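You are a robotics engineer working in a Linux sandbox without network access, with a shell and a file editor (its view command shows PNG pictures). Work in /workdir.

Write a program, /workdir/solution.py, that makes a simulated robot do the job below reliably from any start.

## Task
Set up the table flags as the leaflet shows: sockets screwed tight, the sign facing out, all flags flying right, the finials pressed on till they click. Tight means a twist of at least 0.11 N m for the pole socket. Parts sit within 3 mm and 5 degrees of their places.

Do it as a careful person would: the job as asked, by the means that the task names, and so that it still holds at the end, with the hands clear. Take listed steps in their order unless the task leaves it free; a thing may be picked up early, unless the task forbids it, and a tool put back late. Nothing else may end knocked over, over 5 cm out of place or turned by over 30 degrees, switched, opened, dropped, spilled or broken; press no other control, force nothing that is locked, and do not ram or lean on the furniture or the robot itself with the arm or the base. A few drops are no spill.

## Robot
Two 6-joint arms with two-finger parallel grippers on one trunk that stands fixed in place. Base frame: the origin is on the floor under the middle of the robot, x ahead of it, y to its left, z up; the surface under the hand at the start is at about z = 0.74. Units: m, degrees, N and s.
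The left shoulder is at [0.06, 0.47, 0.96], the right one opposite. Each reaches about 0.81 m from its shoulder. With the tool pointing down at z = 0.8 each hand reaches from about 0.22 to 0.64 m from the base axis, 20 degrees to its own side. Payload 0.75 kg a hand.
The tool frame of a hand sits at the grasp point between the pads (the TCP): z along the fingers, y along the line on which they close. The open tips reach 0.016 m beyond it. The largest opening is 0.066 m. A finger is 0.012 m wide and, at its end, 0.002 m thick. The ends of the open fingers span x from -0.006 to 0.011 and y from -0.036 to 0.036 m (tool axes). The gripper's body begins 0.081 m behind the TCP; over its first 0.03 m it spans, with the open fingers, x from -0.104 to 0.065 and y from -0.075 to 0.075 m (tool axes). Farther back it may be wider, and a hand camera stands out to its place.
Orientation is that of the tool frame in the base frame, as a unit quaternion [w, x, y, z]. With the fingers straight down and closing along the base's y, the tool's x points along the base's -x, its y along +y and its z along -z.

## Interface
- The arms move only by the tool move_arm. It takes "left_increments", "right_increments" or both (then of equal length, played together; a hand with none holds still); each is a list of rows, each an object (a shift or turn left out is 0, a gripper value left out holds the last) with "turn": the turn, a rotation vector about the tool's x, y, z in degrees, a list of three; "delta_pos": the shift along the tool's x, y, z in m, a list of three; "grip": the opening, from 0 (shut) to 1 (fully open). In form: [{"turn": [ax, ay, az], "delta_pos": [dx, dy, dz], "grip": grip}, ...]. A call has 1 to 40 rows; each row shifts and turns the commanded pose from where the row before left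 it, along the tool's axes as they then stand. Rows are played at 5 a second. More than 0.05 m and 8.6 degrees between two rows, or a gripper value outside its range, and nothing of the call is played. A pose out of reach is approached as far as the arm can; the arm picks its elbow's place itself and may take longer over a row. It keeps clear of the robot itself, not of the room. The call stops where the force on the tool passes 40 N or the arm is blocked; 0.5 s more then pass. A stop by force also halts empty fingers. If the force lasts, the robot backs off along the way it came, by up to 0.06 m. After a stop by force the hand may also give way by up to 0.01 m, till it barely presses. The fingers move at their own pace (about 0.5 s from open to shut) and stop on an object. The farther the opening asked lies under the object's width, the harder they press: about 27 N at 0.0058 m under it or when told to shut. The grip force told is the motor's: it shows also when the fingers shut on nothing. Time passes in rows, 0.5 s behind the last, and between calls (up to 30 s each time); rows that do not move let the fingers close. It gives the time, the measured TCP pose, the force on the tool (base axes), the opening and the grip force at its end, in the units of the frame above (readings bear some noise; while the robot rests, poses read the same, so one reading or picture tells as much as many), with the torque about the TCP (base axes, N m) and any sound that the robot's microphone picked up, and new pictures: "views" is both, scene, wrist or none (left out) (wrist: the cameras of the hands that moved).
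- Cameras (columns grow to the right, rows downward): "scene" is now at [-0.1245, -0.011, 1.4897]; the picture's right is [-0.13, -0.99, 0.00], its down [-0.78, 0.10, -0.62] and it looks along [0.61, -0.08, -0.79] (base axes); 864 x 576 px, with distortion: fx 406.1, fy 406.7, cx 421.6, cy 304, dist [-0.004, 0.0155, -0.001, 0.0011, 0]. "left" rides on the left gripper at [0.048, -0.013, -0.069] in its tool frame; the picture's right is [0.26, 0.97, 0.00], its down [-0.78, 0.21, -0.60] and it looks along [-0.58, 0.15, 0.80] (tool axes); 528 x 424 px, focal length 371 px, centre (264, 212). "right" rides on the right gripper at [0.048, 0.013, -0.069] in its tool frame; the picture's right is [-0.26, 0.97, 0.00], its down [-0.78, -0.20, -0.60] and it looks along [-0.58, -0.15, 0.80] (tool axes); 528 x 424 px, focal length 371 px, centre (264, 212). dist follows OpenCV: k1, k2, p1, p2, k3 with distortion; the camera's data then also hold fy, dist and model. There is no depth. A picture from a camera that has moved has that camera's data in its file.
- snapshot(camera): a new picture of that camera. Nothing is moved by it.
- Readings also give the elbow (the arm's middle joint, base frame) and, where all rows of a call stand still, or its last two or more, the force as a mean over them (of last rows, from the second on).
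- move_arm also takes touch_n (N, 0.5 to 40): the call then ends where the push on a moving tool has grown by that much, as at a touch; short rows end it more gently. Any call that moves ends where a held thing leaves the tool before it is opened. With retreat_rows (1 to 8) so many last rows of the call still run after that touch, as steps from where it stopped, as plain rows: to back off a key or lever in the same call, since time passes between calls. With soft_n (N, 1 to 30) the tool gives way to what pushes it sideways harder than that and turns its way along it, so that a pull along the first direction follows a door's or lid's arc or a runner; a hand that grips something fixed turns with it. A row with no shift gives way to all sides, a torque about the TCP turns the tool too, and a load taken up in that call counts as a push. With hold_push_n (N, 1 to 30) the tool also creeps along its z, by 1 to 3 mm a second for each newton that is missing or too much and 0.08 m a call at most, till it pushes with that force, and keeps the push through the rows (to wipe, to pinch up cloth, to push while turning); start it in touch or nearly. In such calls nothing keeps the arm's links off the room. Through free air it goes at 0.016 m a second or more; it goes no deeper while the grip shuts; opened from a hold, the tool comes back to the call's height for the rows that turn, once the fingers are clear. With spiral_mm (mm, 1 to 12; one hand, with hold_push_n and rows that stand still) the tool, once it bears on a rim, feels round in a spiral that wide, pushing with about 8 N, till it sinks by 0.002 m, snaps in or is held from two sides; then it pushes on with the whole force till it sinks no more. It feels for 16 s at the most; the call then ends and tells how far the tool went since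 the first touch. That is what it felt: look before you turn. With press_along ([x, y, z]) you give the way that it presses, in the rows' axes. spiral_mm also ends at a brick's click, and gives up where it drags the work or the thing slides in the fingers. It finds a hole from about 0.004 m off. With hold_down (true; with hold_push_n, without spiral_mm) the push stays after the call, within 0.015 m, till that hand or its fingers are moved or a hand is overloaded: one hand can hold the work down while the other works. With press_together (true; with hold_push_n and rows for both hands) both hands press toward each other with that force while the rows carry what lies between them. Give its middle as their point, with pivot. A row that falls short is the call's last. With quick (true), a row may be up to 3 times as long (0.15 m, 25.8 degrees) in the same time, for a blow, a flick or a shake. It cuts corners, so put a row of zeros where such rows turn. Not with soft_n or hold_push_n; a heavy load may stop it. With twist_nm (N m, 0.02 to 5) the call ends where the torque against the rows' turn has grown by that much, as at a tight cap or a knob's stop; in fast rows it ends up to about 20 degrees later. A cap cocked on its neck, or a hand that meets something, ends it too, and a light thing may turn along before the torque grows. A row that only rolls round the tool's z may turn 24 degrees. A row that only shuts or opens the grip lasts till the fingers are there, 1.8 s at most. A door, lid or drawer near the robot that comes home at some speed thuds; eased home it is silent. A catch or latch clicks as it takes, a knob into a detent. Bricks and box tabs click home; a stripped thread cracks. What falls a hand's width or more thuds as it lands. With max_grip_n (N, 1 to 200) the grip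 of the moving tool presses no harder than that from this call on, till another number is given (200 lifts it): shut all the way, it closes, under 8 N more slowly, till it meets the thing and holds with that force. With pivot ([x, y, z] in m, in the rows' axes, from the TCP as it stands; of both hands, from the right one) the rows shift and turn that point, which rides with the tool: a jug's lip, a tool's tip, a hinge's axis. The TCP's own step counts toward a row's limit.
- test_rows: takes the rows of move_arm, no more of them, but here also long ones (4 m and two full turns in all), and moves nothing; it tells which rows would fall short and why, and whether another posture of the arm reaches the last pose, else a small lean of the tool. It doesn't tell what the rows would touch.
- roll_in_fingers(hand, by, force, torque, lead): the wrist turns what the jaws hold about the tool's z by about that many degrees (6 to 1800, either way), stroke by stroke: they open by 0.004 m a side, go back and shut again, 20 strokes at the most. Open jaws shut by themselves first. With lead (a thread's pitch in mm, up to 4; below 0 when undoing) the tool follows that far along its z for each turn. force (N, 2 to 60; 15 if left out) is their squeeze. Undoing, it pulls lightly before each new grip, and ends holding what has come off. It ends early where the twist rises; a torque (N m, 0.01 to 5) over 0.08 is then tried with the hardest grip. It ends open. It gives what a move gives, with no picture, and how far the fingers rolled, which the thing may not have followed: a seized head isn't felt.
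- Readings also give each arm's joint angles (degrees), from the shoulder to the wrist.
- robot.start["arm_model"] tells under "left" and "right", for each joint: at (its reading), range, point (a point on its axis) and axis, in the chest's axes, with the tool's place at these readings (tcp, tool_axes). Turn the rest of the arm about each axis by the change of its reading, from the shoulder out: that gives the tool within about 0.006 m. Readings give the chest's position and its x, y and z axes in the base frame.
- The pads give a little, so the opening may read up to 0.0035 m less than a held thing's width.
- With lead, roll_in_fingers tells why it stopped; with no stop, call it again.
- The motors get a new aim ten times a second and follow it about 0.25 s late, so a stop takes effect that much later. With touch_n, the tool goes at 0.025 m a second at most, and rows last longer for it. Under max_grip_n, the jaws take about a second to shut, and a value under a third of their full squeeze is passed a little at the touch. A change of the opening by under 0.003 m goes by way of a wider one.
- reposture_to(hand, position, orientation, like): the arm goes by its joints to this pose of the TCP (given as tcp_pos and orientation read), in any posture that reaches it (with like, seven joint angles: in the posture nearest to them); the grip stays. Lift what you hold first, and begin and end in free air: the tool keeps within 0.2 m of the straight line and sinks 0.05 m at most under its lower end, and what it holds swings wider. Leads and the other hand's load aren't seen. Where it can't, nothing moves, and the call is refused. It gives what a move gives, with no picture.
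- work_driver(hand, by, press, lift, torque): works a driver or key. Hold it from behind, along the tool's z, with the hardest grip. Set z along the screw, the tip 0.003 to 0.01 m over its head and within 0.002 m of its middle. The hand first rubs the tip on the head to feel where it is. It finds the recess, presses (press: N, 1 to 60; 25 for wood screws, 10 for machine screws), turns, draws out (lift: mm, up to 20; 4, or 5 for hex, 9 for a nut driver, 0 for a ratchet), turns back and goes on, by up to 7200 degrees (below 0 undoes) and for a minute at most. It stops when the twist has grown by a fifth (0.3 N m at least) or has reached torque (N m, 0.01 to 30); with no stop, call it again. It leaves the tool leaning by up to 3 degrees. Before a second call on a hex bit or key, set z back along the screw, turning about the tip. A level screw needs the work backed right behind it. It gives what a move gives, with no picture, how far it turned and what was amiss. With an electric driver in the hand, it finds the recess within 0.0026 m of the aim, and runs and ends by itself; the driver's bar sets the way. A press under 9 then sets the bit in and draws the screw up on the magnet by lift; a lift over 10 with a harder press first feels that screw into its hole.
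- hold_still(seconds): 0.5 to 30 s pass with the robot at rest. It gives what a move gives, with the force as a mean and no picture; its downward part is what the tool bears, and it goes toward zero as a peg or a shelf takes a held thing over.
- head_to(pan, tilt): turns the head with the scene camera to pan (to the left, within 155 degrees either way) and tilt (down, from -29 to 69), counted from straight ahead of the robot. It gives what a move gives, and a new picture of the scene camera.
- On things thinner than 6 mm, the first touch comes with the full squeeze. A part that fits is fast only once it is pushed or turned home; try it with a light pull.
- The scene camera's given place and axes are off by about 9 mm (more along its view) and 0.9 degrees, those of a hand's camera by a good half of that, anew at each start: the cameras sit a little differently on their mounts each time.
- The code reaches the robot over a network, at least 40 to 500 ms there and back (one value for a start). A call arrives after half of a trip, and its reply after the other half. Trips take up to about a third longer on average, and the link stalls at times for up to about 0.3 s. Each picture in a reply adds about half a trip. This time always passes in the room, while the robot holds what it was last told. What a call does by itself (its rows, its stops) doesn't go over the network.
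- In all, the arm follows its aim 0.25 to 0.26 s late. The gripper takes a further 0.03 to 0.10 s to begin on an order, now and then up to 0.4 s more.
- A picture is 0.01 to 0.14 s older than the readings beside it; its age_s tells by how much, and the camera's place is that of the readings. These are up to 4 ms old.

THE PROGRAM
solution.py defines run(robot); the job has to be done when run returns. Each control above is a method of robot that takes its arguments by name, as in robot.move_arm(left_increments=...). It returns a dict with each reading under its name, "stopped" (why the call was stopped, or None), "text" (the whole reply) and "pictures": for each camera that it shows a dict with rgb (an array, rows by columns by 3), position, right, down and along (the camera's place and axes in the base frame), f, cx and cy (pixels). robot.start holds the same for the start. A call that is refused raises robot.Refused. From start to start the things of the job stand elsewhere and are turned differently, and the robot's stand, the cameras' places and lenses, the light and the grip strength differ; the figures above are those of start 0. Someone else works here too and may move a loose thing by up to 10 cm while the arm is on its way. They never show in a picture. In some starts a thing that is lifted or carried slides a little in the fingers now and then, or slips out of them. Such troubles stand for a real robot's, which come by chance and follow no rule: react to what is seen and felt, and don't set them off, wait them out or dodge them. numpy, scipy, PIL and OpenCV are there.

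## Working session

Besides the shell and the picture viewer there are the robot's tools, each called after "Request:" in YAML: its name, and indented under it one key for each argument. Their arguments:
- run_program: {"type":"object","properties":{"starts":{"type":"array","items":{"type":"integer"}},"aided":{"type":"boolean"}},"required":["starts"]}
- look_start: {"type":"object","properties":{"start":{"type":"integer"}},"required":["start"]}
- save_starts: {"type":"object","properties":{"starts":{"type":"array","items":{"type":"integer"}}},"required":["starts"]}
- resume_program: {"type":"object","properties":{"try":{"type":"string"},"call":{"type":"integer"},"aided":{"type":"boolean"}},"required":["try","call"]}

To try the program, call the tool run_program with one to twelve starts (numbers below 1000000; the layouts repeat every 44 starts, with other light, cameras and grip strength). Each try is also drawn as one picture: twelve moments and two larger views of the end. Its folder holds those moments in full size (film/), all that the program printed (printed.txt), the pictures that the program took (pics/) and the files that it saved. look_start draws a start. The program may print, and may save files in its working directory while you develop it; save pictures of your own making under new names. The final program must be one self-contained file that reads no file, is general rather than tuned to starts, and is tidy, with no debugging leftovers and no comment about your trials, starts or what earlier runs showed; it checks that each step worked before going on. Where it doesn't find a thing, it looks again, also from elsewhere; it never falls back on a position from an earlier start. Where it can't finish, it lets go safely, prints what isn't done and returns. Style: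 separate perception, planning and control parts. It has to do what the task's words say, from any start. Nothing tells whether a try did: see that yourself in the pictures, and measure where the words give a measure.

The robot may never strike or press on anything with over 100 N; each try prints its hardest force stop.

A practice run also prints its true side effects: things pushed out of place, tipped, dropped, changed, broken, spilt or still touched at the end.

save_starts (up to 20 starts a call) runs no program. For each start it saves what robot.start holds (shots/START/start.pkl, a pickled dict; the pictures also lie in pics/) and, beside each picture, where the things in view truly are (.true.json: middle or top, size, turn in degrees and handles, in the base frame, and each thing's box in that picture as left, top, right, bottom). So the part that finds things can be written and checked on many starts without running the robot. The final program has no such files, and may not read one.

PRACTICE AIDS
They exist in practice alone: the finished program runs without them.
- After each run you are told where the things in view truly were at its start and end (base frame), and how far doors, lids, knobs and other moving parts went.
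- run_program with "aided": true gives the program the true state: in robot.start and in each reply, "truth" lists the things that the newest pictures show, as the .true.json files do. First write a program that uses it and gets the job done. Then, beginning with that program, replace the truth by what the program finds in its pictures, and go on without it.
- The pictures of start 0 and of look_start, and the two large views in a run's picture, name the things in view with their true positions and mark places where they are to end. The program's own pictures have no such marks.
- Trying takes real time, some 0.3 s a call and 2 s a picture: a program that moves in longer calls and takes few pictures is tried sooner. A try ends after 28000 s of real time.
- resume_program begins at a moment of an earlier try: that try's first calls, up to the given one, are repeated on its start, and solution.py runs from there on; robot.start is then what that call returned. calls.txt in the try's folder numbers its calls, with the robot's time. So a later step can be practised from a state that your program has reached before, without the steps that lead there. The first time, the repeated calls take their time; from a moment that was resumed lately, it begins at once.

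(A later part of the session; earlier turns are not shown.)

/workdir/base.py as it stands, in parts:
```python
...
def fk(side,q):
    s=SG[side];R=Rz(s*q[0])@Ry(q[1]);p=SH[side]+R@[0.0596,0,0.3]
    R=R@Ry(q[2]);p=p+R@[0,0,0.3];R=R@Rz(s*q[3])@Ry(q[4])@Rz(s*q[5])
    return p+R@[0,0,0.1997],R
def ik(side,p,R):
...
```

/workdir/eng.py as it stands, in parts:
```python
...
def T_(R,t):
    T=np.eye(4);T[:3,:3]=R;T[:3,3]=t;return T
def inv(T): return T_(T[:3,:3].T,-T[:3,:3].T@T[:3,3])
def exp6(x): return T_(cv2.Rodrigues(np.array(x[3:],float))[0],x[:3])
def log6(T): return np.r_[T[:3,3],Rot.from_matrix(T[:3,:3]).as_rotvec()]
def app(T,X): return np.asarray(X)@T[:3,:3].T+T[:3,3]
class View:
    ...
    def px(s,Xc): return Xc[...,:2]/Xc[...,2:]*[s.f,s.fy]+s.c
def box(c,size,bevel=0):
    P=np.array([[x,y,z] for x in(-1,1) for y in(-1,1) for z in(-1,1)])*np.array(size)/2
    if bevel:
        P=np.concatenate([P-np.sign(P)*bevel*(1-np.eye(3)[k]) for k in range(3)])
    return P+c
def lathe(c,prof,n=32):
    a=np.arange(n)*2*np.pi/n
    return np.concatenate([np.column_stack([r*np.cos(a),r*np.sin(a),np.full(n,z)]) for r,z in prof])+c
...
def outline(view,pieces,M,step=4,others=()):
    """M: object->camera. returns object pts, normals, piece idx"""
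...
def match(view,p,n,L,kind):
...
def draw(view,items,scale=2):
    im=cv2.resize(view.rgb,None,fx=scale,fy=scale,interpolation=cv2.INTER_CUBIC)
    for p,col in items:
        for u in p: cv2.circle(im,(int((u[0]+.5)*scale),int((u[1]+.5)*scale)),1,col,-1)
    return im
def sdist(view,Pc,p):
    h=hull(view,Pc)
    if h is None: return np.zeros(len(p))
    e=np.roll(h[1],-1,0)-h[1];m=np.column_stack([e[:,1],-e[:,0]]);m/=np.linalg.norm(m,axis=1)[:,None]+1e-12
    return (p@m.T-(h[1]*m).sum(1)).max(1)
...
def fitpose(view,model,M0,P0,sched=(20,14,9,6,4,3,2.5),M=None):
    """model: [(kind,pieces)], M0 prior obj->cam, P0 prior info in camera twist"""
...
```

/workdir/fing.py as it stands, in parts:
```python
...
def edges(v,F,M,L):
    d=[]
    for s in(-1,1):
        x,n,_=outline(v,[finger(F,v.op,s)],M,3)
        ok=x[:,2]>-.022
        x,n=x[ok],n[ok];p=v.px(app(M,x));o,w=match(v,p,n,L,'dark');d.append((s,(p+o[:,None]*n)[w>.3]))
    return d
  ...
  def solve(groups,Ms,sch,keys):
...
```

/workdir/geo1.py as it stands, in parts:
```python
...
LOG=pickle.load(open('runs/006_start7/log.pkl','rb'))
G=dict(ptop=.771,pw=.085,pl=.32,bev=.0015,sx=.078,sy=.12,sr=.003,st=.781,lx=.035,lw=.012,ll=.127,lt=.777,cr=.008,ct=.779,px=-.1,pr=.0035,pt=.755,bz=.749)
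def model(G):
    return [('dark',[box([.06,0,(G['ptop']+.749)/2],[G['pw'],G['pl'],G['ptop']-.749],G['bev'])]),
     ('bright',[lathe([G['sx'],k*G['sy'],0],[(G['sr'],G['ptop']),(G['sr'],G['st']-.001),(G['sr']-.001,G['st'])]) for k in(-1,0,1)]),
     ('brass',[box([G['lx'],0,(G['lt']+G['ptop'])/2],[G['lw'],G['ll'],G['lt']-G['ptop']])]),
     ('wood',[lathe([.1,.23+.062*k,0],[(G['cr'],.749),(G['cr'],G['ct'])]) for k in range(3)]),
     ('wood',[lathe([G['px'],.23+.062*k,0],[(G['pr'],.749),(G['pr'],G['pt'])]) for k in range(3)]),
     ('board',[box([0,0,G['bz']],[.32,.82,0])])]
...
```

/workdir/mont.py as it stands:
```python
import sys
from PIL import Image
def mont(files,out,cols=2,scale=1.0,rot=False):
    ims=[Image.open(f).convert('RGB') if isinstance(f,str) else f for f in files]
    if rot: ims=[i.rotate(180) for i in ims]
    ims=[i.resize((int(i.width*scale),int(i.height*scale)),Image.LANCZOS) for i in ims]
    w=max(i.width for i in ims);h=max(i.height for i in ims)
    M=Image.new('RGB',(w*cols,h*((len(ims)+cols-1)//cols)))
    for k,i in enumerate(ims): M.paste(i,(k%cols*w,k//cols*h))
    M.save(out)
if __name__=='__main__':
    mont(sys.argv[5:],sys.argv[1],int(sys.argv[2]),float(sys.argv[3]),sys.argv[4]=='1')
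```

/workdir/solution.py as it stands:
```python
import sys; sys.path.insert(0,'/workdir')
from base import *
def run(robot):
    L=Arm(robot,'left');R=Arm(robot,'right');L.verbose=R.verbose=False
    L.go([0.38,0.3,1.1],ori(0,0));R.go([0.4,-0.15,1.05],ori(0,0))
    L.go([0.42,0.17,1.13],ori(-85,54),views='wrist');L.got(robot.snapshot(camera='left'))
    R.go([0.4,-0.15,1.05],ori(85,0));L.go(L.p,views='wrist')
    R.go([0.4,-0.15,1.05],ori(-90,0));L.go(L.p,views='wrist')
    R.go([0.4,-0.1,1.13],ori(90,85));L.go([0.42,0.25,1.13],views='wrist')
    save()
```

View /workdir/v/a.png

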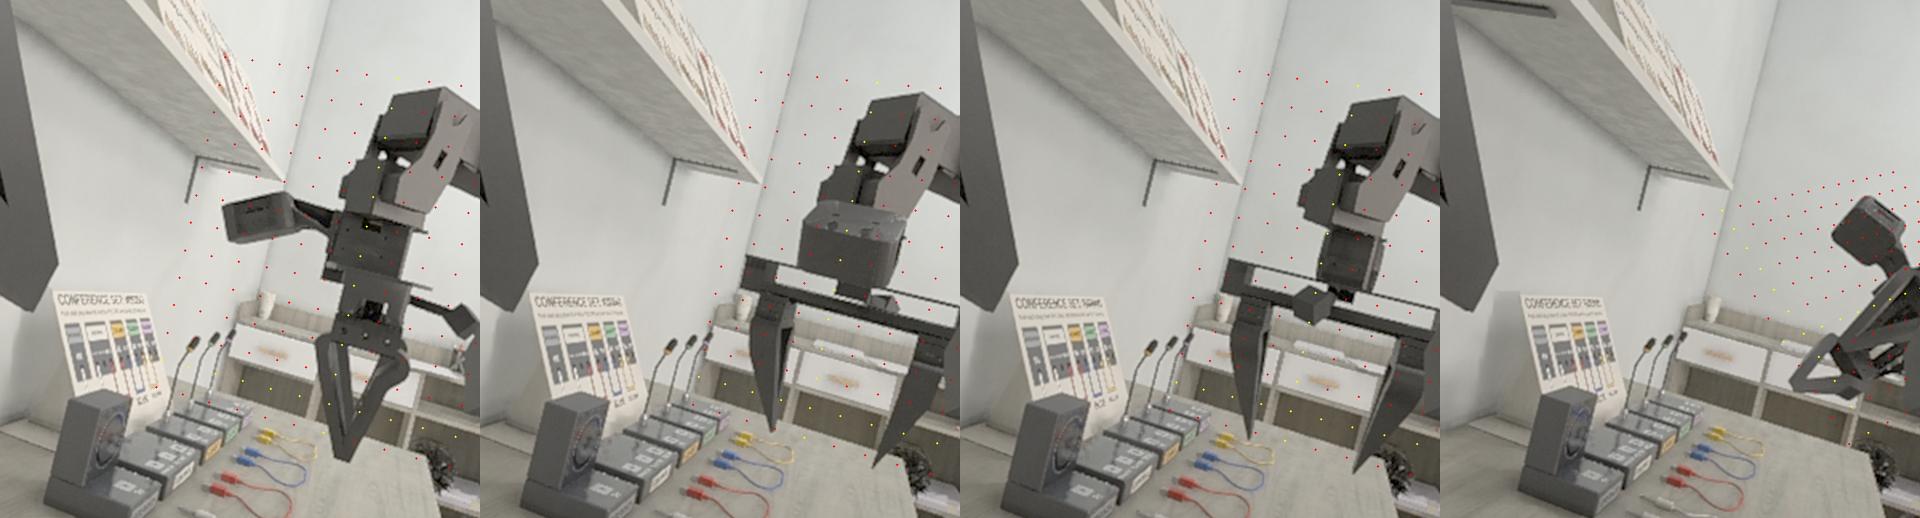

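```bash
cd /workdir
cat > geo3.py <<'E'
from geo1 import *
import fing
G.update(ptop=.771,bev=.002,sx=.074,sy=.125,lx=.03,lw=.0104,ll=.128,lt=.778,cr=.0094,px=-.0855,pr=.0034,pt=.7534)
H=dict(br=.014,bh=.008,bc=.011,bch=.011,tr=.009,th=.042,tc=.001,cr=.007,ch=.011,cn=.005,cnh=.014,fr=.0085,fz=.0205,pr=.004,kr=.007,k0=.07,k1=.088,kc=.001,sr=.007,sh=.07,sy=-.265,fl=.112,f0=.002,f1=.068,gw=.12,gh=.034,gt=.004)
def ball(c,r): return lathe(c,[(r*np.cos(a),r*np.sin(a)) for a in np.linspace(-1.5,1.5,17)])
def parts(H,T):
    out=[];k=0
    for name,c in T:
        c=np.array([c[0]+H.get(f'x{k}',0),c[1]+H.get(f'y{k}',0),.749]);k+=1
        if name=='pole socket': out.append(('brass',[lathe(c,[(H['br']-.0005,0),(H['br'],.0005),(H['br'],H['bh']),(H['bc'],H['bch'])]),lathe(c,[(H['tr'],.005),(H['tr'],H['th']-H['tc']),(H['tr']-H['tc'],H['th'])])]))
        if name=='ball finial': out.append(('brass',[lathe(c,[(H['cr'],0),(H['cr'],H['ch']),(H['cn'],H['cnh'])]),ball(c+[0,0,H['fz']],H['fr'])]))
        if name=='flag pole':
            out.append(('brass',[lathe(c,[(H['kr']-H['kc'],H['k0']),(H['kr'],H['k0']+H['kc']),(H['kr'],H['k1']-H['kc']),(H['kr']-H['kc'],H['k1'])])]))
            out.append(('any',[lathe(c,[(H['pr'],.035),(H['pr'],.1795),(H['pr']-.0005,.18)])]))
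        if name in('teal flag','purple flag','orange flag'):
            c[1]=H['sy'];out.append(('any',[lathe(c,[(H['sr'],0),(H['sr'],H['sh'])]),box(c+[0,-H['fl']/2,(H['f0']+H['f1'])/2],[.001,H['fl'],H['f1']-H['f0']])]))
        if name=='welcome sign': out.append(('any',[box(c+[0,0,H['gh']/2],[H['gt'],H['gw'],H['gh']])]))
    return out
import json
T=[(t['name'],np.array(t['centre'][:2])-[.388,0]) for t in json.load(open('shots/7/pics/000_scene.true.json'))['things']]
for k,(n,c) in enumerate(T):
    if n in('pole socket','ball finial'): H[f'x{k}']=0;H[f'y{k}']=0
views=[]
for i,(side,p,R,r) in enumerate(LOG):
    if side in r.get('pictures',{}) and r[side+'_opening']>0.06:
        v=View(r['pictures'][side]);v.side=side;v.i=i;v.r=r;views.append(v)
for side in('left','right'):
    m=np.percentile([v.rgb.max(2) for v in views if v.side==side],90,axis=0)<62
    m=cv2.dilate(cv2.morphologyEx(m.astype(np.uint8),cv2.MORPH_OPEN,np.ones((3,3))),np.ones((11,11)))
    for v in views:
        if v.side==side: v.mask=m
views=[v for v in views if v.i in(10,12,13,14,15,16,17,22,23,24,25,26,27)]
P0=np.diag([1/.01**2]*3+[1/.05**2]*3)
for v in views:
    s=v.side;Tr=T_(q2R(v.r[s+'_orientation']),v.r[s+'_tcp_pos']);e=np.array([-1.3,3.6,0,2.3,0,-.7] if s=='right' else[1,3,4,.7,-.8,-2.9])*([.001]*3+[1/57.3]*3)
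    v.M0=inv(Tr@exp6(e)@inv(Tr)@v.T)@B;v.M=fitpose(v,model(G)+parts(H,T),v.M0,P0,(10,9,6,4))[0]
keys=list(H)
for L in (6,4,3,3,2.5):
    data=[]
    for v in views:
        d=[]
        for a,(kind,P) in enumerate(model(G)+parts(H,T)):
            x,n,I=outline(v,P,v.M,3)
            if len(x)==0: continue
            p=v.px(app(v.M,x));o,w=match(v,p,n,L,kind)
            for k in set(I): s=(I==k)&(w>.25);d.append((a,k,(p+o[:,None]*n)[s]))
        data.append([e for e in d if len(e[2])])
    g=np.array([H[k] for k in keys]);ng=len(g);A=np.zeros((ng+6*len(views),)*2);b=np.zeros(len(A));A[:ng,:ng]=np.eye(ng)/.002**2;rr=[]
    mds=[model(G)+parts(dict(H,**dict(zip(keys,g+e*1e-5))),T) for e in np.r_[np.eye(ng),np.zeros((1,ng))]]
    for j,(v,d) in enumerate(zip(views,data)):
        def resv(x6,md): M=exp6(x6)@v.M;return np.concatenate([sdist(v,app(M,md[a][1][k]),q) for a,k,q in d]+[log6(M@inv(v.M0))/np.array([.004]*3+[.02]*3)])
        z=np.zeros(6);r=resv(z,mds[-1]);rr.append(r)
        J=np.column_stack([(resv(z,m)-r)/1e-5 for m in mds[:-1]]+[(resv(e*1e-5,mds[-1])-r)/1e-5 for e in np.eye(6)])
        w=1/(1+(r/(L*.25))**2);ix=np.r_[:ng,ng+6*j:ng+6*j+6];A[np.ix_(ix,ix)]+=J.T@(J*w[:,None]);b[ix]-=J.T@(w*r)
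    dx=np.linalg.solve(A,b);H.update(zip(keys,g+dx[:ng]))
    for j,v in enumerate(views): v.M=exp6(dx[ng+6*j:ng+6*j+6])@v.M
print(np.median(np.abs(np.concatenate(rr))),{k:round(float(x)*1000,2) for k,x in H.items()})
ims=[]
for i,c in((27,(150,130,330,400)),(27,(150,20,330,290)),(24,(100,80,280,350)),(16,(200,60,380,330))):
    v=[v for v in views if v.i==i][0];im=Image.fromarray(draw(v,[(v.px(app(v.M,outline(v,P,v.M)[0])),(255,0,0)) for k,P in parts(H,T)],3));ims.append(im.crop([3*x for x in c]))
mont(ims,'v/a.png',4,.8,True)
E
time python3 geo3.py
```

```text
0.25458697967155075 {'br': 13.9, 'bh': 10.15, 'bc': 11.68, 'bch': 11.78, 'tr': 9.22, 'th': 42.14, 'tc': 0.69, 'cr': 7.12, 'ch': 11.38, 'cn': 5.0, 'cnh': 14.0, 'fr': 8.29, 'fz': 20.37, 'pr': 3.96, 'kr': 6.73, 'k0': 70.0, 'k1': 91.72, 'kc': 2.32, 'sr': 7.16, 'sh': 70.79, 'sy': -266.18, 'fl': 111.54, 'f0': 0.4, 'f1': 70.68, 'gw': 120.43, 'gh': 32.25, 'gt': 3.84, 'x7': -0.27, 'y7': 0.6, 'x8': -0.11, 'y8': 0.59, 'x9': -0.18, 'y9': 0.27, 'x10': 0.16, 'y10': 0.65, 'x11': 0.61, 'y11': 0.71, 'x12': 0.31, 'y12': 0.96}
real	0m4.212s
user	0m5.993s
sys	0m0.088s
```

View /workdir/v/a.png

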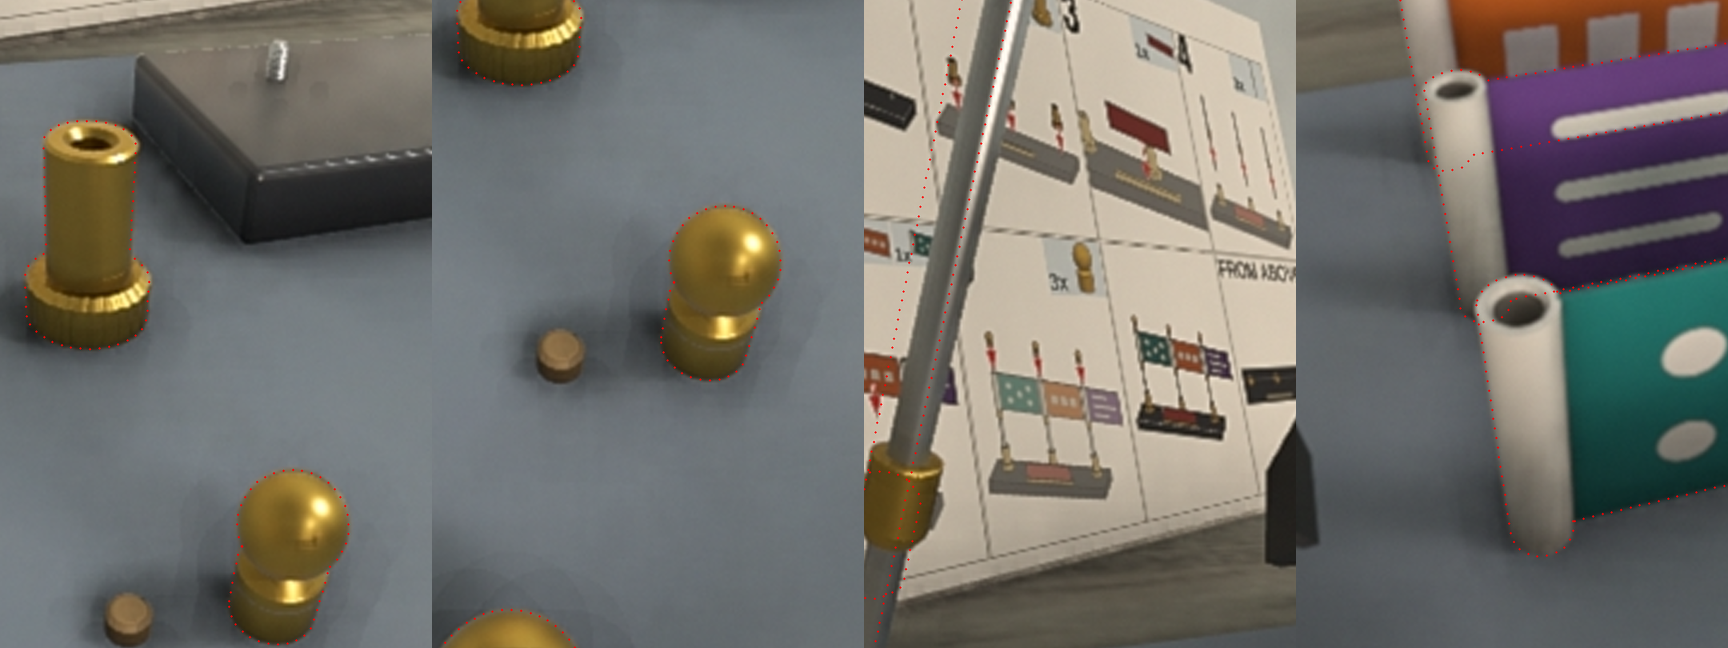

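```bash
cd /workdir
cat > t.py <<'E'
from eng import *
import glob
def J(side,q):
    T=T_(*fk(side,q)[::-1]);out=[]
    for e in np.eye(6):
        p,R=fk(side,q+e*1e-3);out.append(np.r_[p-T[:3,3],Rot.from_matrix(R@T[:3,:3].T).as_rotvec()]/np.radians(1e-3))
    return np.array(out).T
for f,n in(('runs/008_start7',99),('runs/006_start7',30)):
  X=[];Y=[]
  for s,p,R,r in pickle.load(open(f+'/log.pkl','rb'))[:n]:
    qc=ik(s,p,R);qm=np.array(r[s+'_joint angles'])[[0,1,3,4,5,6]]
    X.append(np.radians(qm-qc));Y.append(J(s,qm).T@np.r_[r[s+'_ft_force'],r[s+'_ft_torque']])
  X=np.array(X);Y=np.array(Y)
  for j in range(6):
    c=np.polyfit(X[:,j],Y[:,j],1);print(j,c.round(2),np.corrcoef(X[:,j],Y[:,j])[0,1].round(2),'lag',np.degrees(np.percentile(X[:,j],[10,50,90])).round(2),'tau',np.percentile(Y[:,j],[10,50,90]).round(2))
E
python3 t.py
```

```text
0 [61.41 -0.02] 0.75 lag [-0.25  0.25  0.42] tau [-0.46  0.15  0.58]
1 [23.06  0.09] 0.37 lag [-0.48  0.34  1.12] tau [-0.38  0.24  0.91]
2 [229.99  -0.06] 0.83 lag [-0.59 -0.27  0.51] tau [-2.65 -1.3   2.83]
3 [16.46 -0.1 ] 0.52 lag [0.07 0.34 0.9 ] tau [-0.17  0.03  0.21]
4 [-9.7  -0.35] -0.04 lag [-0.33  0.07  0.51] tau [-1.66 -0.79  1.53]
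5 [8.12 0.03] 0.37 lag [-0.52 -0.12  0.22] tau [-0.14  0.01  0.13]
0 [26.03  0.03] 0.41 lag [-0.44 -0.03  0.36] tau [-0.34 -0.01  0.34]
1 [42.83  0.13] 0.43 lag [-0.54  0.07  1.12] tau [-1.44  0.3   1.83]
2 [214.06   0.4 ] 0.77 lag [-0.76 -0.23  0.68] tau [-2.73 -1.48  3.27]
3 [ 3.04 -0.02] 0.16 lag [-0.49  0.1   0.81] tau [-0.22 -0.03  0.29]
4 [ 8.67 -0.2 ] 0.03 lag [-0.32  0.2   0.54] tau [-1.85 -0.41  1.98]
5 [2.6  0.01] 0.35 lag [-0.68 -0.12  0.62] tau [-0.09  0.01  0.11]
```

```bash
mkdir -p /workdir/dev; cd /workdir/dev; cat > p0_geometry.py <<'E'
"""Sets up the table flags: sockets, sign, poles, flags and finials, in the leaflet's order.

Parts of the file: geometry, the kit's shapes, perception, planning, control, the job.
Poses are 4 x 4 matrices in the board's frame: its origin is on the floor under the middle
of the board, x runs away from the robot, y to the left and z up. Lengths are in metres.
"""
from dataclasses import dataclass, field
from functools import cached_property
from itertools import product

import cv2
import numpy as np
from scipy.spatial import ConvexHull
from scipy.spatial.transform import Rotation

# ======================================================================================
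# Geometry
# ======================================================================================

MM = 0.001
DEG = np.pi / 180
UP = np.array([0.0, 0.0, 1.0])


def unit(v):
    return np.asarray(v, float) / (np.linalg.norm(v) + 1e-12)


def pose(position=(0, 0, 0), rotation=None):
    result = np.eye(4)
    result[:3, 3] = position
    if rotation is not None:
        result[:3, :3] = rotation
    return result


def turn(vector):
    return cv2.Rodrigues(np.array(vector, float))[0]


def turn_y(angle):
    c, s = np.cos(angle), np.sin(angle)
    return np.array([[c, 0, s], [0, 1, 0], [-s, 0, c]])


def turn_z(angle):
    c, s = np.cos(angle), np.sin(angle)
    return np.array([[c, -s, 0], [s, c, 0], [0, 0, 1]])


def turn_between(a, b):
    """The shortest rotation that takes direction a to direction b."""
    axis = np.cross(a, b)
    return turn(unit(axis) * np.arctan2(np.linalg.norm(axis), np.dot(a, b)))


def angle_between(a, b):
    return np.arccos(np.clip(unit(a) @ unit(b), -1, 1))


def inverse(t):
    return pose(-t[:3, :3].T @ t[:3, 3], t[:3, :3].T)


def carry(t, points):
    return np.asarray(points) @ t[:3, :3].T + t[:3, 3]


def shifted(t, offset):
    return pose(t[:3, 3] + offset, t[:3, :3])


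def from_twist(twist):
    return pose(twist[:3], turn(twist[3:]))


def to_twist(t):
    return np.r_[t[:3, 3], Rotation.from_matrix(t[:3, :3]).as_rotvec()]


def adjoint(t):
    """Maps a small twist given in the frame t to the frame that t is given in."""
    result = np.zeros((6, 6))
    result[:3, :3] = result[3:, 3:] = t[:3, :3]
    result[:3, 3:] = np.cross(t[:3, 3], t[:3, :3], axis=0)
    return result


def spread(shift, angle):
    """Covariance of a twist from its standard deviations in mm and degrees."""
    return np.diag(np.r_[np.ones(3) * shift * MM, np.ones(3) * angle * DEG] ** 2)
E
cat > p1_kit.py <<'E'


# ======================================================================================
# The shapes of the kit and of the hand
# ======================================================================================

class Solid:
    """A convex piece, and how it stands out against what is round it in a picture."""

    def __init__(self, points, tone='any'):
        self.points = np.asarray(points, float)
        self.tone = tone

    @cached_property
    def planes(self):
        return np.unique(ConvexHull(self.points, qhull_options='QJ').equations.round(5), axis=0)

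    def at(self, where):
        return Solid(carry(where, self.points), self.tone)


def block(xs, ys, zs, tone='any', bevel=0.0):
    """A box between the given bounds, all in mm."""
    corners = np.array(list(product(xs, ys, zs)), float)
    if bevel:
        inward = np.sign(corners.mean(0) - corners) * bevel
        corners = np.concatenate([corners + inward * (1 - axis) for axis in np.eye(3)])
    return Solid(corners * MM, tone)


def lathe(profile, tone='any', x=0.0, y=0.0):
    """An upright round piece from its (radius, height) pairs, all in mm."""
    around = np.arange(32) * np.pi / 16
    rings = [np.c_[x + r * np.cos(around), y + r * np.sin(around), np.full(32, z)] for r, z in profile]
    return Solid(np.concatenate(rings) * MM, tone)


TABLE_Z, BOARD_Z, PLINTH_Z = 0.740, 0.749, 0.771
BOARD_HALF = np.array([0.16, 0.41])
STUDS = [np.array([0.074, y, PLINTH_Z]) for y in (0.125, 0.0, -0.125)]
STUD_HEIGHT = 0.010
SLOT = np.array([0.030, 0.0, PLINTH_Z])
SLOT_HEIGHT = 0.007
CUPS = [np.array([0.100, y, BOARD_Z]) for y in (0.230, 0.292, 0.354)]
CUP_HEIGHT = 0.030
SIGN_HOLDER = np.array([-0.085, -0.080, BOARD_Z])
FLAG_PEGS = [np.array([x, -0.265, BOARD_Z]) for x in (-0.050, 0.025, 0.100)]

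BOARD = [block((-160, 160), (-410, 410), (749, 749), 'board')]
PLINTH = [block((17.5, 102.5), (-160, 160), (749, 771), 'dark', bevel=2)]
SLOT_RIM = [block((24.8, 35.2), (-64, 64), (771, 778), 'brass')]
STUD = [lathe([(2.9, 0), (2.9, 9), (1.9, 10)], 'bright')]
WOODWORK = ([lathe([(9.4, 749), (9.4, 779)], 'wood', 100, y) for y in (230, 292, 354)]
            + [lathe([(3.4, 749), (3.4, 753.4)], 'wood', -85.5, y) for y in (230, 292, 354)])

SHAPES = {
    'socket': [lathe([(13.4, 0), (13.9, 0.5), (13.9, 10.1), (11.7, 11.8)], 'brass'),
               lathe([(9.2, 5), (9.2, 41.3), (8.5, 42)], 'brass')],
    'finial': [lathe([(7.1, 0), (7.1, 11.4), (5, 14)], 'brass'),
               lathe([(8.3 * np.cos(a), 20.4 + 8.3 * np.sin(a)) for a in np.linspace(-1.5, 1.5, 15)], 'brass')],
    'pole': [lathe([(6, 74), (7, 75), (7, 89), (6, 90)], 'brass'),
             lathe([(3.5, 0), (4, 0.5), (4, 179.5), (3.5, 180)])],
    'flag': [lathe([(7.1, 0), (7.1, 70)]), block((-0.4, 0.4), (-112, -5), (0, 70))],
    'sign': [block((-2, 2), (-60, 60), (0, 34))],
}
HEIGHT = {'socket': 0.042, 'finial': 0.0287, 'pole': 0.180, 'flag': 0.070, 'sign': 0.034}

FULL_OPENING = 0.066
FINGER = np.array([[9.4, 0, 14.9], [-0.6, 0, 14.9], [9.4, 1.77, 14.9], [-0.6, 1.77, 14.9], [22.8, 4.87, -35],
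                   [-18.4, 4.87, -35], [19.3, 23.7, -35], [-8, 18, -35]]) * MM
KNUCKLE = block((-24, 28), (5, 30), (-62, -33)).points


def fingers(opening, piece=FINGER):
    """Both fingers in the tool's frame."""
    return [Solid((piece + [0, opening / 2, 0]) * [1, side, 1], 'dark') for side in (1, -1)]
E
cat > p2_perception.py <<'E'


# ======================================================================================
# Perception
# ======================================================================================

def yellowness(colour):
    return (colour[..., 0] + colour[..., 1] - 2 * colour[..., 2]) / (colour.sum(-1) + 30)


def lightness(colour):
    return np.log(colour.sum(-1) + 30)


TONES = {
    'brass': lambda colour: 2 * yellowness(colour),
    'wood': lambda colour: 4 * yellowness(colour),
    'board': lambda colour: -6 * yellowness(colour),
    'bright': lightness,
    'dark': lambda colour: -lightness(colour),
}


def contrast(tone, inside, outside):
    """From 0 to 1: how much two colours look like a piece of this tone and its surround."""
    if tone == 'any':
        return np.clip(np.linalg.norm(inside - outside, axis=-1) / 35, 0, 1)
    return np.clip((TONES[tone](inside) - TONES[tone](outside)) / 0.35, 0, 1)


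class View:
    """One picture. Its covers are the solids, in the camera's frame, that may hide things."""

    def __init__(self, picture):
        self.rgb = np.asarray(picture['rgb'])
        self.focal = np.array([picture['f'], picture.get('fy', picture['f'])])
        self.centre = np.array([picture['cx'], picture['cy']]) - 0.5
        if np.any(picture.get('dist', 0)):
            lens = np.array([[self.focal[0], 0, self.centre[0]], [0, self.focal[1], self.centre[1]], [0, 0, 1]])
            self.rgb = cv2.undistort(self.rgb, lens, np.asarray(picture['dist'], float))
        self.smooth = cv2.GaussianBlur(self.rgb.astype(np.float32), (0, 0), 0.7)
        self.size = np.array(self.rgb.shape[1::-1])
        u, _, v = np.linalg.svd(np.c_[picture['right'], picture['down'], picture['along']])
        self.told = pose(picture['position'], u @ v)
        self.pose = self.told
        self.covers = []

    def pixels(self, points):
        return points[..., :2] / points[..., 2:] * self.focal + self.centre

    def colours(self, pixels):
        pixels = pixels.astype(np.float32)
        return cv2.remap(self.smooth, pixels[..., 0], pixels[..., 1], cv2.INTER_LINEAR,
                         borderMode=cv2.BORDER_REPLICATE)

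    def on_level(self, pixels, z):
        """Where the rays through the pixels meet the level plane at height z."""
        flat = (np.asarray(pixels) - self.centre) / self.focal
        rays = np.concatenate([flat, np.ones(flat.shape[:-1] + (1,))], -1) @ self.pose[:3, :3].T
        return self.pose[:3, 3] + rays * ((z - self.pose[2, 3]) / np.minimum(rays[..., 2:], -1e-6))

    def hull(self, points, near=0.012):
        """The corners of a convex piece's silhouette, in the camera's frame."""
        front = points[:, 2] > near
        if not front.any():
            return points[:0]
        if not front.all():
            a, b = points[front][:, None], points[~front][None]
            cut = a + (b - a) * (a[..., 2:] - near) / (a[..., 2:] - b[..., 2:])
            points = np.concatenate([points[front], cut.reshape(-1, 3)])
        return points[cv2.convexHull(self.pixels(points).astype(np.float32), returnPoints=False)[:, 0]]

    def hidden(self, points, margin=0.0008):
        result = np.zeros(len(points), bool)
        for cover in self.covers:
            slope = points @ cover.planes[:, :3].T
            crossing = (margin - cover.planes[:, 3]) / np.where(slope == 0, 1e-12, slope)
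            enter = np.where(slope < 0, crossing, 0).max(1, initial=0)
            result |= enter < np.where(slope >= 0, crossing, 1).min(1, initial=1)
        return result

    def outline(self, solids, to_camera, step=3.0):
        """Visible points along the solids' joint silhouette: (tone, points, outward normals) for each."""
        hulls = [self.hull(carry(to_camera, solid.points)) for solid in solids]
        rims = []
        for corners in hulls:
            pixels = self.pixels(corners)
            sides = np.roll(pixels, -1, 0) - pixels
            lengths = np.linalg.norm(sides, axis=1) + 1e-9
            rims.append((pixels, np.c_[sides[:, 1], -sides[:, 0]] / lengths[:, None], lengths))
        result = []
        for k, (corners, (_, normals, lengths)) in enumerate(zip(hulls, rims)):
            if len(corners) < 3:
                continue
            ends = np.r_[0, np.cumsum(lengths)]
            along = np.arange(step / 2, ends[-1], step)
            side = np.searchsorted(ends, along) - 1
            a, b = corners[side], np.roll(corners, -1, 0)[side]
            share = ((along - ends[side]) / lengths[side])[:, None]
            points = a + (b - a) * share * a[:, 2:] / (share * a[:, 2:] + (1 - share) * b[:, 2:])
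            pixels = self.pixels(points)
            keep = ((pixels > 4) & (pixels < self.size - 5)).all(1) & (points[:, 2] > 0.02)
            points, pixels, normals = points[keep], pixels[keep], normals[side[keep]]
            keep = ~self.hidden(points)
            for j, (others, outward, _) in enumerate(rims):
                if j != k and len(others) >= 3:
                    keep &= ((pixels + normals) @ outward.T - (others * outward).sum(1)).max(1) > 0
            if keep.any():
                result.append((solids[k].tone, points[keep], normals[keep]))
        return result

    def find_edges(self, tone, pixels, normals, reach):
        """For each outline point, the offset along its normal to the likeliest edge, and its weight."""
        steps = np.arange(-reach - 2, reach + 2.01, 0.5)
        line = pixels[:, None] + steps[:, None] * normals[:, None]
        aside = np.c_[-normals[:, 1], normals[:, 0]][:, None]
        colour = sum(self.colours(line + k * aside) for k in (-1, 0, 1)) / 3
        slope = np.linalg.norm(colour[:, 5:-3] - colour[:, 3:-5], axis=-1)
        peak = np.zeros(slope.shape, bool)
        peak[:, 1:-1] = (slope[:, 1:-1] >= slope[:, :-2]) & (slope[:, 1:-1] > slope[:, 2:])
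        weight = peak * contrast(tone, colour[:, :-8], colour[:, 8:]) * slope / (slope + 6)
        steps = steps[4:-4]
        best = np.clip((weight * np.exp(-0.8 * (steps / reach) ** 2)).argmax(1), 1, len(steps) - 2)
        row = np.arange(len(pixels))
        before, at, after = (slope[row, best + k] for k in (-1, 0, 1))
        fine = np.clip(0.5 * (before - after) / (before - 2 * at + after - 1e-9), -1, 1)
        return steps[best] + 0.5 * fine, weight[row, best]

    def motion(self, points):
        """Pixel shift of each point for a twist in the camera's frame: n x 2 x 6."""
        rows = np.zeros((len(points), 2, 3))
        rows[:, 0, 0], rows[:, 1, 1] = self.focal
        rows[:, :, 2] = -self.focal * points[:, :2] / points[:, 2:]
        rows /= points[:, 2, None, None]
        return np.concatenate([rows, np.cross(points[:, None], rows)], -1)


@dataclass
class Fit:
    """A fitted pose, its covariance in its own frame, and the share of the outline that edges bear out."""
    pose: np.ndarray
    covariance: np.ndarray
    support: float = 0.0
    points: int = 0
    score: float = -np.inf


@dataclass
class Sight:
    """Groups of solids seen in a view; to_camera takes the frame of the sought pose to the camera's."""
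    view: View
    groups: list
    to_camera: np.ndarray

    def outlines(self, where, step=3.0):
        return [piece for solids in self.groups for piece in self.view.outline(solids, self.to_camera @ where, step)]


def emphasis(count):
    """Long outlines must not outvote short ones, since their errors are not independent."""
    return min(1.0, np.sqrt(50 / count))


def likely_poses(sight, guess, covariance, count):
    """Coarse search: shifts the outline over the picture as far as the covariance allows."""
    view, pieces = sight.view, sight.outlines(guess, step=6.0)
    if not pieces:
        return [guess]
    root = np.linalg.cholesky(covariance)
    points = np.concatenate([piece[1] for piece in pieces])
    normals = np.concatenate([piece[2] for piece in pieces])
    shift = view.motion(points) @ adjoint(sight.to_camera @ guess) @ root
    across = np.einsum('ni,nij->nj', normals, shift)
    power, modes = np.linalg.eigh(across.T @ across / len(points))
    size = np.sqrt(np.maximum(power, 1e-9))
    axes = [np.linspace(-3, 3, 2 * min(int(s * 1.2), most) + 1) if s > 0.85 else [0.0]
            for s, most in zip(size[::-1], (16, 14, 3, 1))]
    trials = np.array(list(product(*axes))) @ modes[:, ::-1][:, :4].T
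    trials = trials[np.linalg.norm(trials, axis=1) < 3.6]
    score, first = -0.3 * (trials ** 2).sum(1), 0
    for tone, part, outward in pieces:
        pick = np.unique(np.linspace(0, len(part) - 1, 40).astype(int))
        moved = view.pixels(part[pick]) + np.einsum('nij,kj->kni', shift[first + pick], trials)
        edge = contrast(tone, view.colours(moved - 2.5 * outward[pick]), view.colours(moved + 2.5 * outward[pick]))
        score += edge.mean(1) * len(part) * emphasis(2 * len(part))
        first += len(part)
    found = []
    for _ in range(count):
        best = trials[score.argmax()]
        found.append(guess @ from_twist(root @ best))
        score[(((trials - best) @ modes * size) ** 2).sum(1) < 25] = -np.inf
        if not np.isfinite(score).any():
            break
    return found


def refine(sights, start, guess, covariance, reaches=(7, 5, 3.5, 2.5, 2.5)):
    """Pulls the outlines onto the pictures' edges."""
    prior, where = np.linalg.inv(covariance), start
    for reach in reaches:
        rows, offsets, weights, shares = [], [], [], []
        for sight in sights:
            to_camera = adjoint(sight.to_camera @ where)
            for tone, points, normals in sight.outlines(where):
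                offset, weight = sight.view.find_edges(tone, sight.view.pixels(points), normals, reach)
                rows.append(np.einsum('ni,nij->nj', normals, sight.view.motion(points)) @ to_camera)
                offsets.append(offset)
                weights.append(weight)
                shares.append(np.full(len(points), emphasis(len(points))))
        if not rows:
            return Fit(guess, covariance)
        rows, offsets, weights, shares = map(np.concatenate, (rows, offsets, weights, shares))
        away, step = to_twist(inverse(guess) @ where), np.zeros(6)
        for _ in range(4):
            left = offsets - rows @ step
            trust = weights * shares / (1 + (left / (0.3 * reach)) ** 2) ** 2 / (0.35 * reach) ** 2
            information = rows.T @ (rows * trust[:, None]) + prior
            step = np.linalg.solve(information, rows.T @ (trust * offsets) - prior @ away)
        where = where @ from_twist(step)
    agree = np.minimum(weights / 0.35, 1) * np.exp(-0.5 * (offsets - rows @ step) ** 2)
    score = agree @ shares - 0.5 * (away + step) @ prior @ (away + step)
    return Fit(where, np.linalg.inv(information), agree @ shares / shares.sum(), len(agree), score)


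def fit_pose(sights, guess, covariance, tries=3):
    """The pose near the guess at which the solids best explain the pictures."""
    starts = likely_poses(sights[0], guess, covariance, tries)
    return max((refine(sights, start, guess, covariance) for start in starts), key=lambda fit: fit.score)
E
cat > p3_planning.py <<'E'


# ======================================================================================
# Planning
# ======================================================================================

JOINT_LOW = np.array([-170, -95, 20, -165, -100, -168]) * DEG
JOINT_HIGH = np.array([170, 67, 165, 165, 120, 168]) * DEG
JOINT_SLACK = np.array([0.30, 0.70, 0.50, 0.25, 0.25, 0.25]) * DEG
JOINT_STIFFNESS = np.array([50, 265, 227, 10, 37, 10.0])
UPPER_ARM, FOREARM, HAND_LENGTH = np.array([0.0596, 0, 0.3]), 0.3, 0.1997


def grip_axes(heading, lean):
    """Tool axes for fingers that close level and lean from straight down toward the heading."""
    return turn_z(heading) @ turn_y(-lean) @ np.diag([-1.0, 1.0, -1.0])


class Linkage:
    """The nominal kinematics of one arm in the robot's base frame."""

    def __init__(self, side):
        self.sign = -1 if side == 'left' else 1
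        self.shoulder = np.array([0.06, -0.47 * self.sign, 0.96])

    def chain(self, q):
        """The tool's pose, a point on each joint's axis, and these axes."""
        waist = turn_z(self.sign * q[0])
        fore = waist @ turn_y(q[1] + q[2])
        rolled = fore @ turn_z(self.sign * q[3])
        tool = rolled @ turn_y(q[4]) @ turn_z(self.sign * q[5])
        elbow = self.shoulder + waist @ turn_y(q[1]) @ UPPER_ARM
        wrist = elbow + FOREARM * fore[:, 2]
        points = np.array([self.shoulder, self.shoulder, elbow, wrist, wrist, wrist])
        axes = np.array([self.sign * UP, waist[:, 1], waist[:, 1], self.sign * fore[:, 2], rolled[:, 1],
                         self.sign * tool[:, 2]])
        return pose(wrist + HAND_LENGTH * tool[:, 2], tool), points, axes

    def tool(self, q):
        return self.chain(q)[0]

    def jacobian(self, q):
        """The tool's shift and turn, in base axes, for each joint's turn."""
        tool, points, axes = self.chain(q)
        return np.r_[np.cross(axes, tool[:3, 3] - points).T, axes.T]

    def levers(self, q):
        """Roughly, how hard the arm's weight turns each joint."""
        tool, points, axes = self.chain(q)
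        middle = points[3] + 0.1 * tool[:3, 2]
        return np.cross(middle - points, -UP)[:, None].dot(axes.T)[np.arange(6), 0, np.arange(6)] / [1, .5, .3, .1, .1, 1]

    def joints(self, tool):
        """Joint angles for a tool pose, or None where the wrist is out of reach."""
        wrist = tool[:3, 3] - HAND_LENGTH * tool[:3, 2] - self.shoulder
        upper, crook = np.linalg.norm(UPPER_ARM), np.arctan2(UPPER_ARM[0], UPPER_ARM[2])
        cosine = (wrist @ wrist - upper ** 2 - FOREARM ** 2) / (2 * upper * FOREARM)
        if abs(cosine) > 1:
            return None
        bend, waist = np.arccos(cosine), np.arctan2(wrist[1], wrist[0])
        rise = (np.arctan2(np.hypot(wrist[0], wrist[1]), wrist[2])
                - np.arctan2(FOREARM * np.sin(bend), upper + FOREARM * cosine))
        rest = (turn_z(waist) @ turn_y(rise + bend)).T @ tool[:3, :3]
        return np.array([self.sign * waist, rise - crook, bend + crook, self.sign * np.arctan2(rest[1, 2], rest[0, 2]),
                         np.arccos(np.clip(rest[2, 2], -1, 1)), self.sign * np.arctan2(rest[2, 1], -rest[2, 0])])


class Calibration:
    """Learns from the hand's pictures where the tool truly is for given joint readings.

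    A Kalman filter over the base's place, the joints' zeros, their sag and play, and a
    remainder that holds only near the posture of the last picture.
    """
    BASE, ZERO, SAG, PLAY, REST = (slice(k, k + 6) for k in range(0, 30, 6))
    REST_SPREAD = spread(1.0, 0.35)
    PICTURE_SPREAD = spread(0.35, 0.15)

    def __init__(self, linkage, base):
        self.linkage, self.base = linkage, base
        self.state = np.zeros(30)
        deviations = np.r_[[0.010] * 3, [0.006, 0.006, 0.012], np.array([1.2, 1.2, 1.5, 2.5, 2.5, 2.5]) * DEG,
                           np.array([0, 0.5, 0.5, 0.5, 0.5, 0]) * DEG, np.array([0.1, 0.1, 0.1, 0.3, 0.3, 0.3]) * DEG]
        self.covariance = np.diag(np.r_[deviations ** 2, np.diag(self.REST_SPREAD)])
        self.anchor = np.zeros(6)

    def _nearness(self, q):
        return np.exp(-0.5 * np.sum(((q - self.anchor) / ([0.3] * 3 + [0.7] * 3)) ** 2))

    def _bend(self, state, q, drift):
        return state[self.ZERO] + state[self.SAG] * self.linkage.levers(q) + state[self.PLAY] * drift

    def true_tool(self, q, drift, state=None):
        state = self.state if state is None else state
        return (from_twist(state[self.BASE]) @ self.base @ self.linkage.tool(q + self._bend(state, q, drift))
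                @ from_twist(state[self.REST] * self._nearness(q)))

    def joints(self, tool, drift=0.0):
        """The joint readings at which the tool truly has this pose, or None."""
        goal = inverse(from_twist(self.state[self.BASE]) @ self.base) @ tool
        q = self.linkage.joints(goal)
        for _ in range(2):
            if q is None:
                return None
            true = self.linkage.joints(goal @ from_twist(-self.state[self.REST] * self._nearness(q)))
            q = None if true is None else true - self._bend(self.state, q, drift)
        return q

    def predict(self, q, drift):
        """Moves the remainder to this posture; gives the tool's pose and its covariance."""
        fade = np.ones(30)
        fade[self.REST] = self._nearness(q)
        self.state *= fade
        self.covariance *= np.outer(fade, fade)
        self.covariance[self.REST, self.REST] += (1 - fade[-1] ** 2) * self.REST_SPREAD
        self.anchor = q
        tool = self.true_tool(q, drift)
        self.effect = np.array([to_twist(inverse(tool) @ self.true_tool(q, drift, self.state + 1e-5 * axis))
                                for axis in np.eye(30)]).T / 1e-5
        return tool, self.effect @ self.covariance @ self.effect.T + self.PICTURE_SPREAD

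    def correct(self, error, before, after):
        """Takes in that a picture moved the predicted pose by error and shrank its covariance."""
        gain = self.covariance @ self.effect.T @ np.linalg.inv(before)
        self.state += gain @ error
        self.covariance -= gain @ (before - after) @ gain.T
E
cat > p4_control.py <<'E'


# ======================================================================================
# Control
# ======================================================================================

class Hand:
    """One arm with its gripper and camera. It takes and gives true poses."""

    def __init__(self, robot, side, base):
        self.robot, self.side = robot, side
        self.linkage = Linkage(side)
        self.calibration = Calibration(self.linkage, base)
        self.read(robot.start)
        self.aim = self.q
        self.drift = np.zeros(6)
        self.mount = inverse(self.told) @ View(robot.start['pictures'][side]).told

    def read(self, reply):
        self.reply = reply
        w, x, y, z = reply[self.side + '_orientation']
        self.told = pose(reply[self.side + '_tcp_pos'], Rotation.from_quat([x, y, z, w]).as_matrix())
        angles = np.delete(reply[self.side + '_joint angles'], 2) * DEG
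        miss = self.told[:3, 3] - self.linkage.tool(angles)[:3, 3]
        self.q = angles + np.linalg.lstsq(self.linkage.jacobian(angles)[:3], miss, rcond=0.05)[0]
        self.opening = reply[self.side + '_opening']
        self.force = np.array(reply[self.side + '_ft_force'])

    @property
    def tool(self):
        return self.calibration.true_tool(self.q, self.drift)

    def play(self, aims, opening=None, pause=0, **options):
        """Sends the arm through these joint aims, one row each."""
        rows, last = [], self.linkage.tool(self.aim)
        for aim in aims:
            now = self.linkage.tool(aim)
            step = to_twist(inverse(last) @ now)
            rows.append({'delta_pos': step[:3].tolist(), 'turn': (step[3:] / DEG).tolist()})
            last = now
        rows += [{} for _ in range(pause)]
        if opening is not None:
            rows[0]['grip'] = float(np.clip(opening / FULL_OPENING, 0, 1))
        before = self.q
        for first in range(0, len(rows), 40):
            self.read(self.robot.move_arm(**{self.side + '_increments': rows[first:first + 40]}, **options))
            if self.reply['stopped']:
                self.aim = self.q
                return False
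        if len(aims):
            self.aim = aims[-1]
        self.drift = np.clip(self.drift + (self.q - before) / (0.4 * DEG), -1, 1)
        return True

    def follow(self, path, **options):
        """Goes through joint readings, aiming each joint ahead by what its friction holds it back."""
        lead = np.clip(self.aim - self.q, -1.5 * JOINT_SLACK, 1.5 * JOINT_SLACK)
        carried = self.aim - self.q - lead
        aims, last = [], self.q
        for q in path:
            wanted = np.sign(q - last) * JOINT_SLACK
            change = np.where(wanted * (wanted - lead) > 0, wanted - lead, 0)
            lead = lead + change * np.minimum(np.abs(q - last) / (0.15 * DEG), 1)
            aims.append(q + lead + carried)
            last = q
        return self.play(aims, **options)
E
cd /workdir; cat > build.sh <<'E'
#!/bin/bash
# build.sh [devtail]: joins the parts into solution.py
cd /workdir; cat dev/p[0-8]_*.py > lib.py
if [ -n "$1" ]; then cat lib.py dev/devtools.py $1 > solution.py; else cp lib.py solution.py; fi
python3 -c "import ast;ast.parse(open('solution.py').read())"
E
chmod +x build.sh
```

```text
(no output)
```

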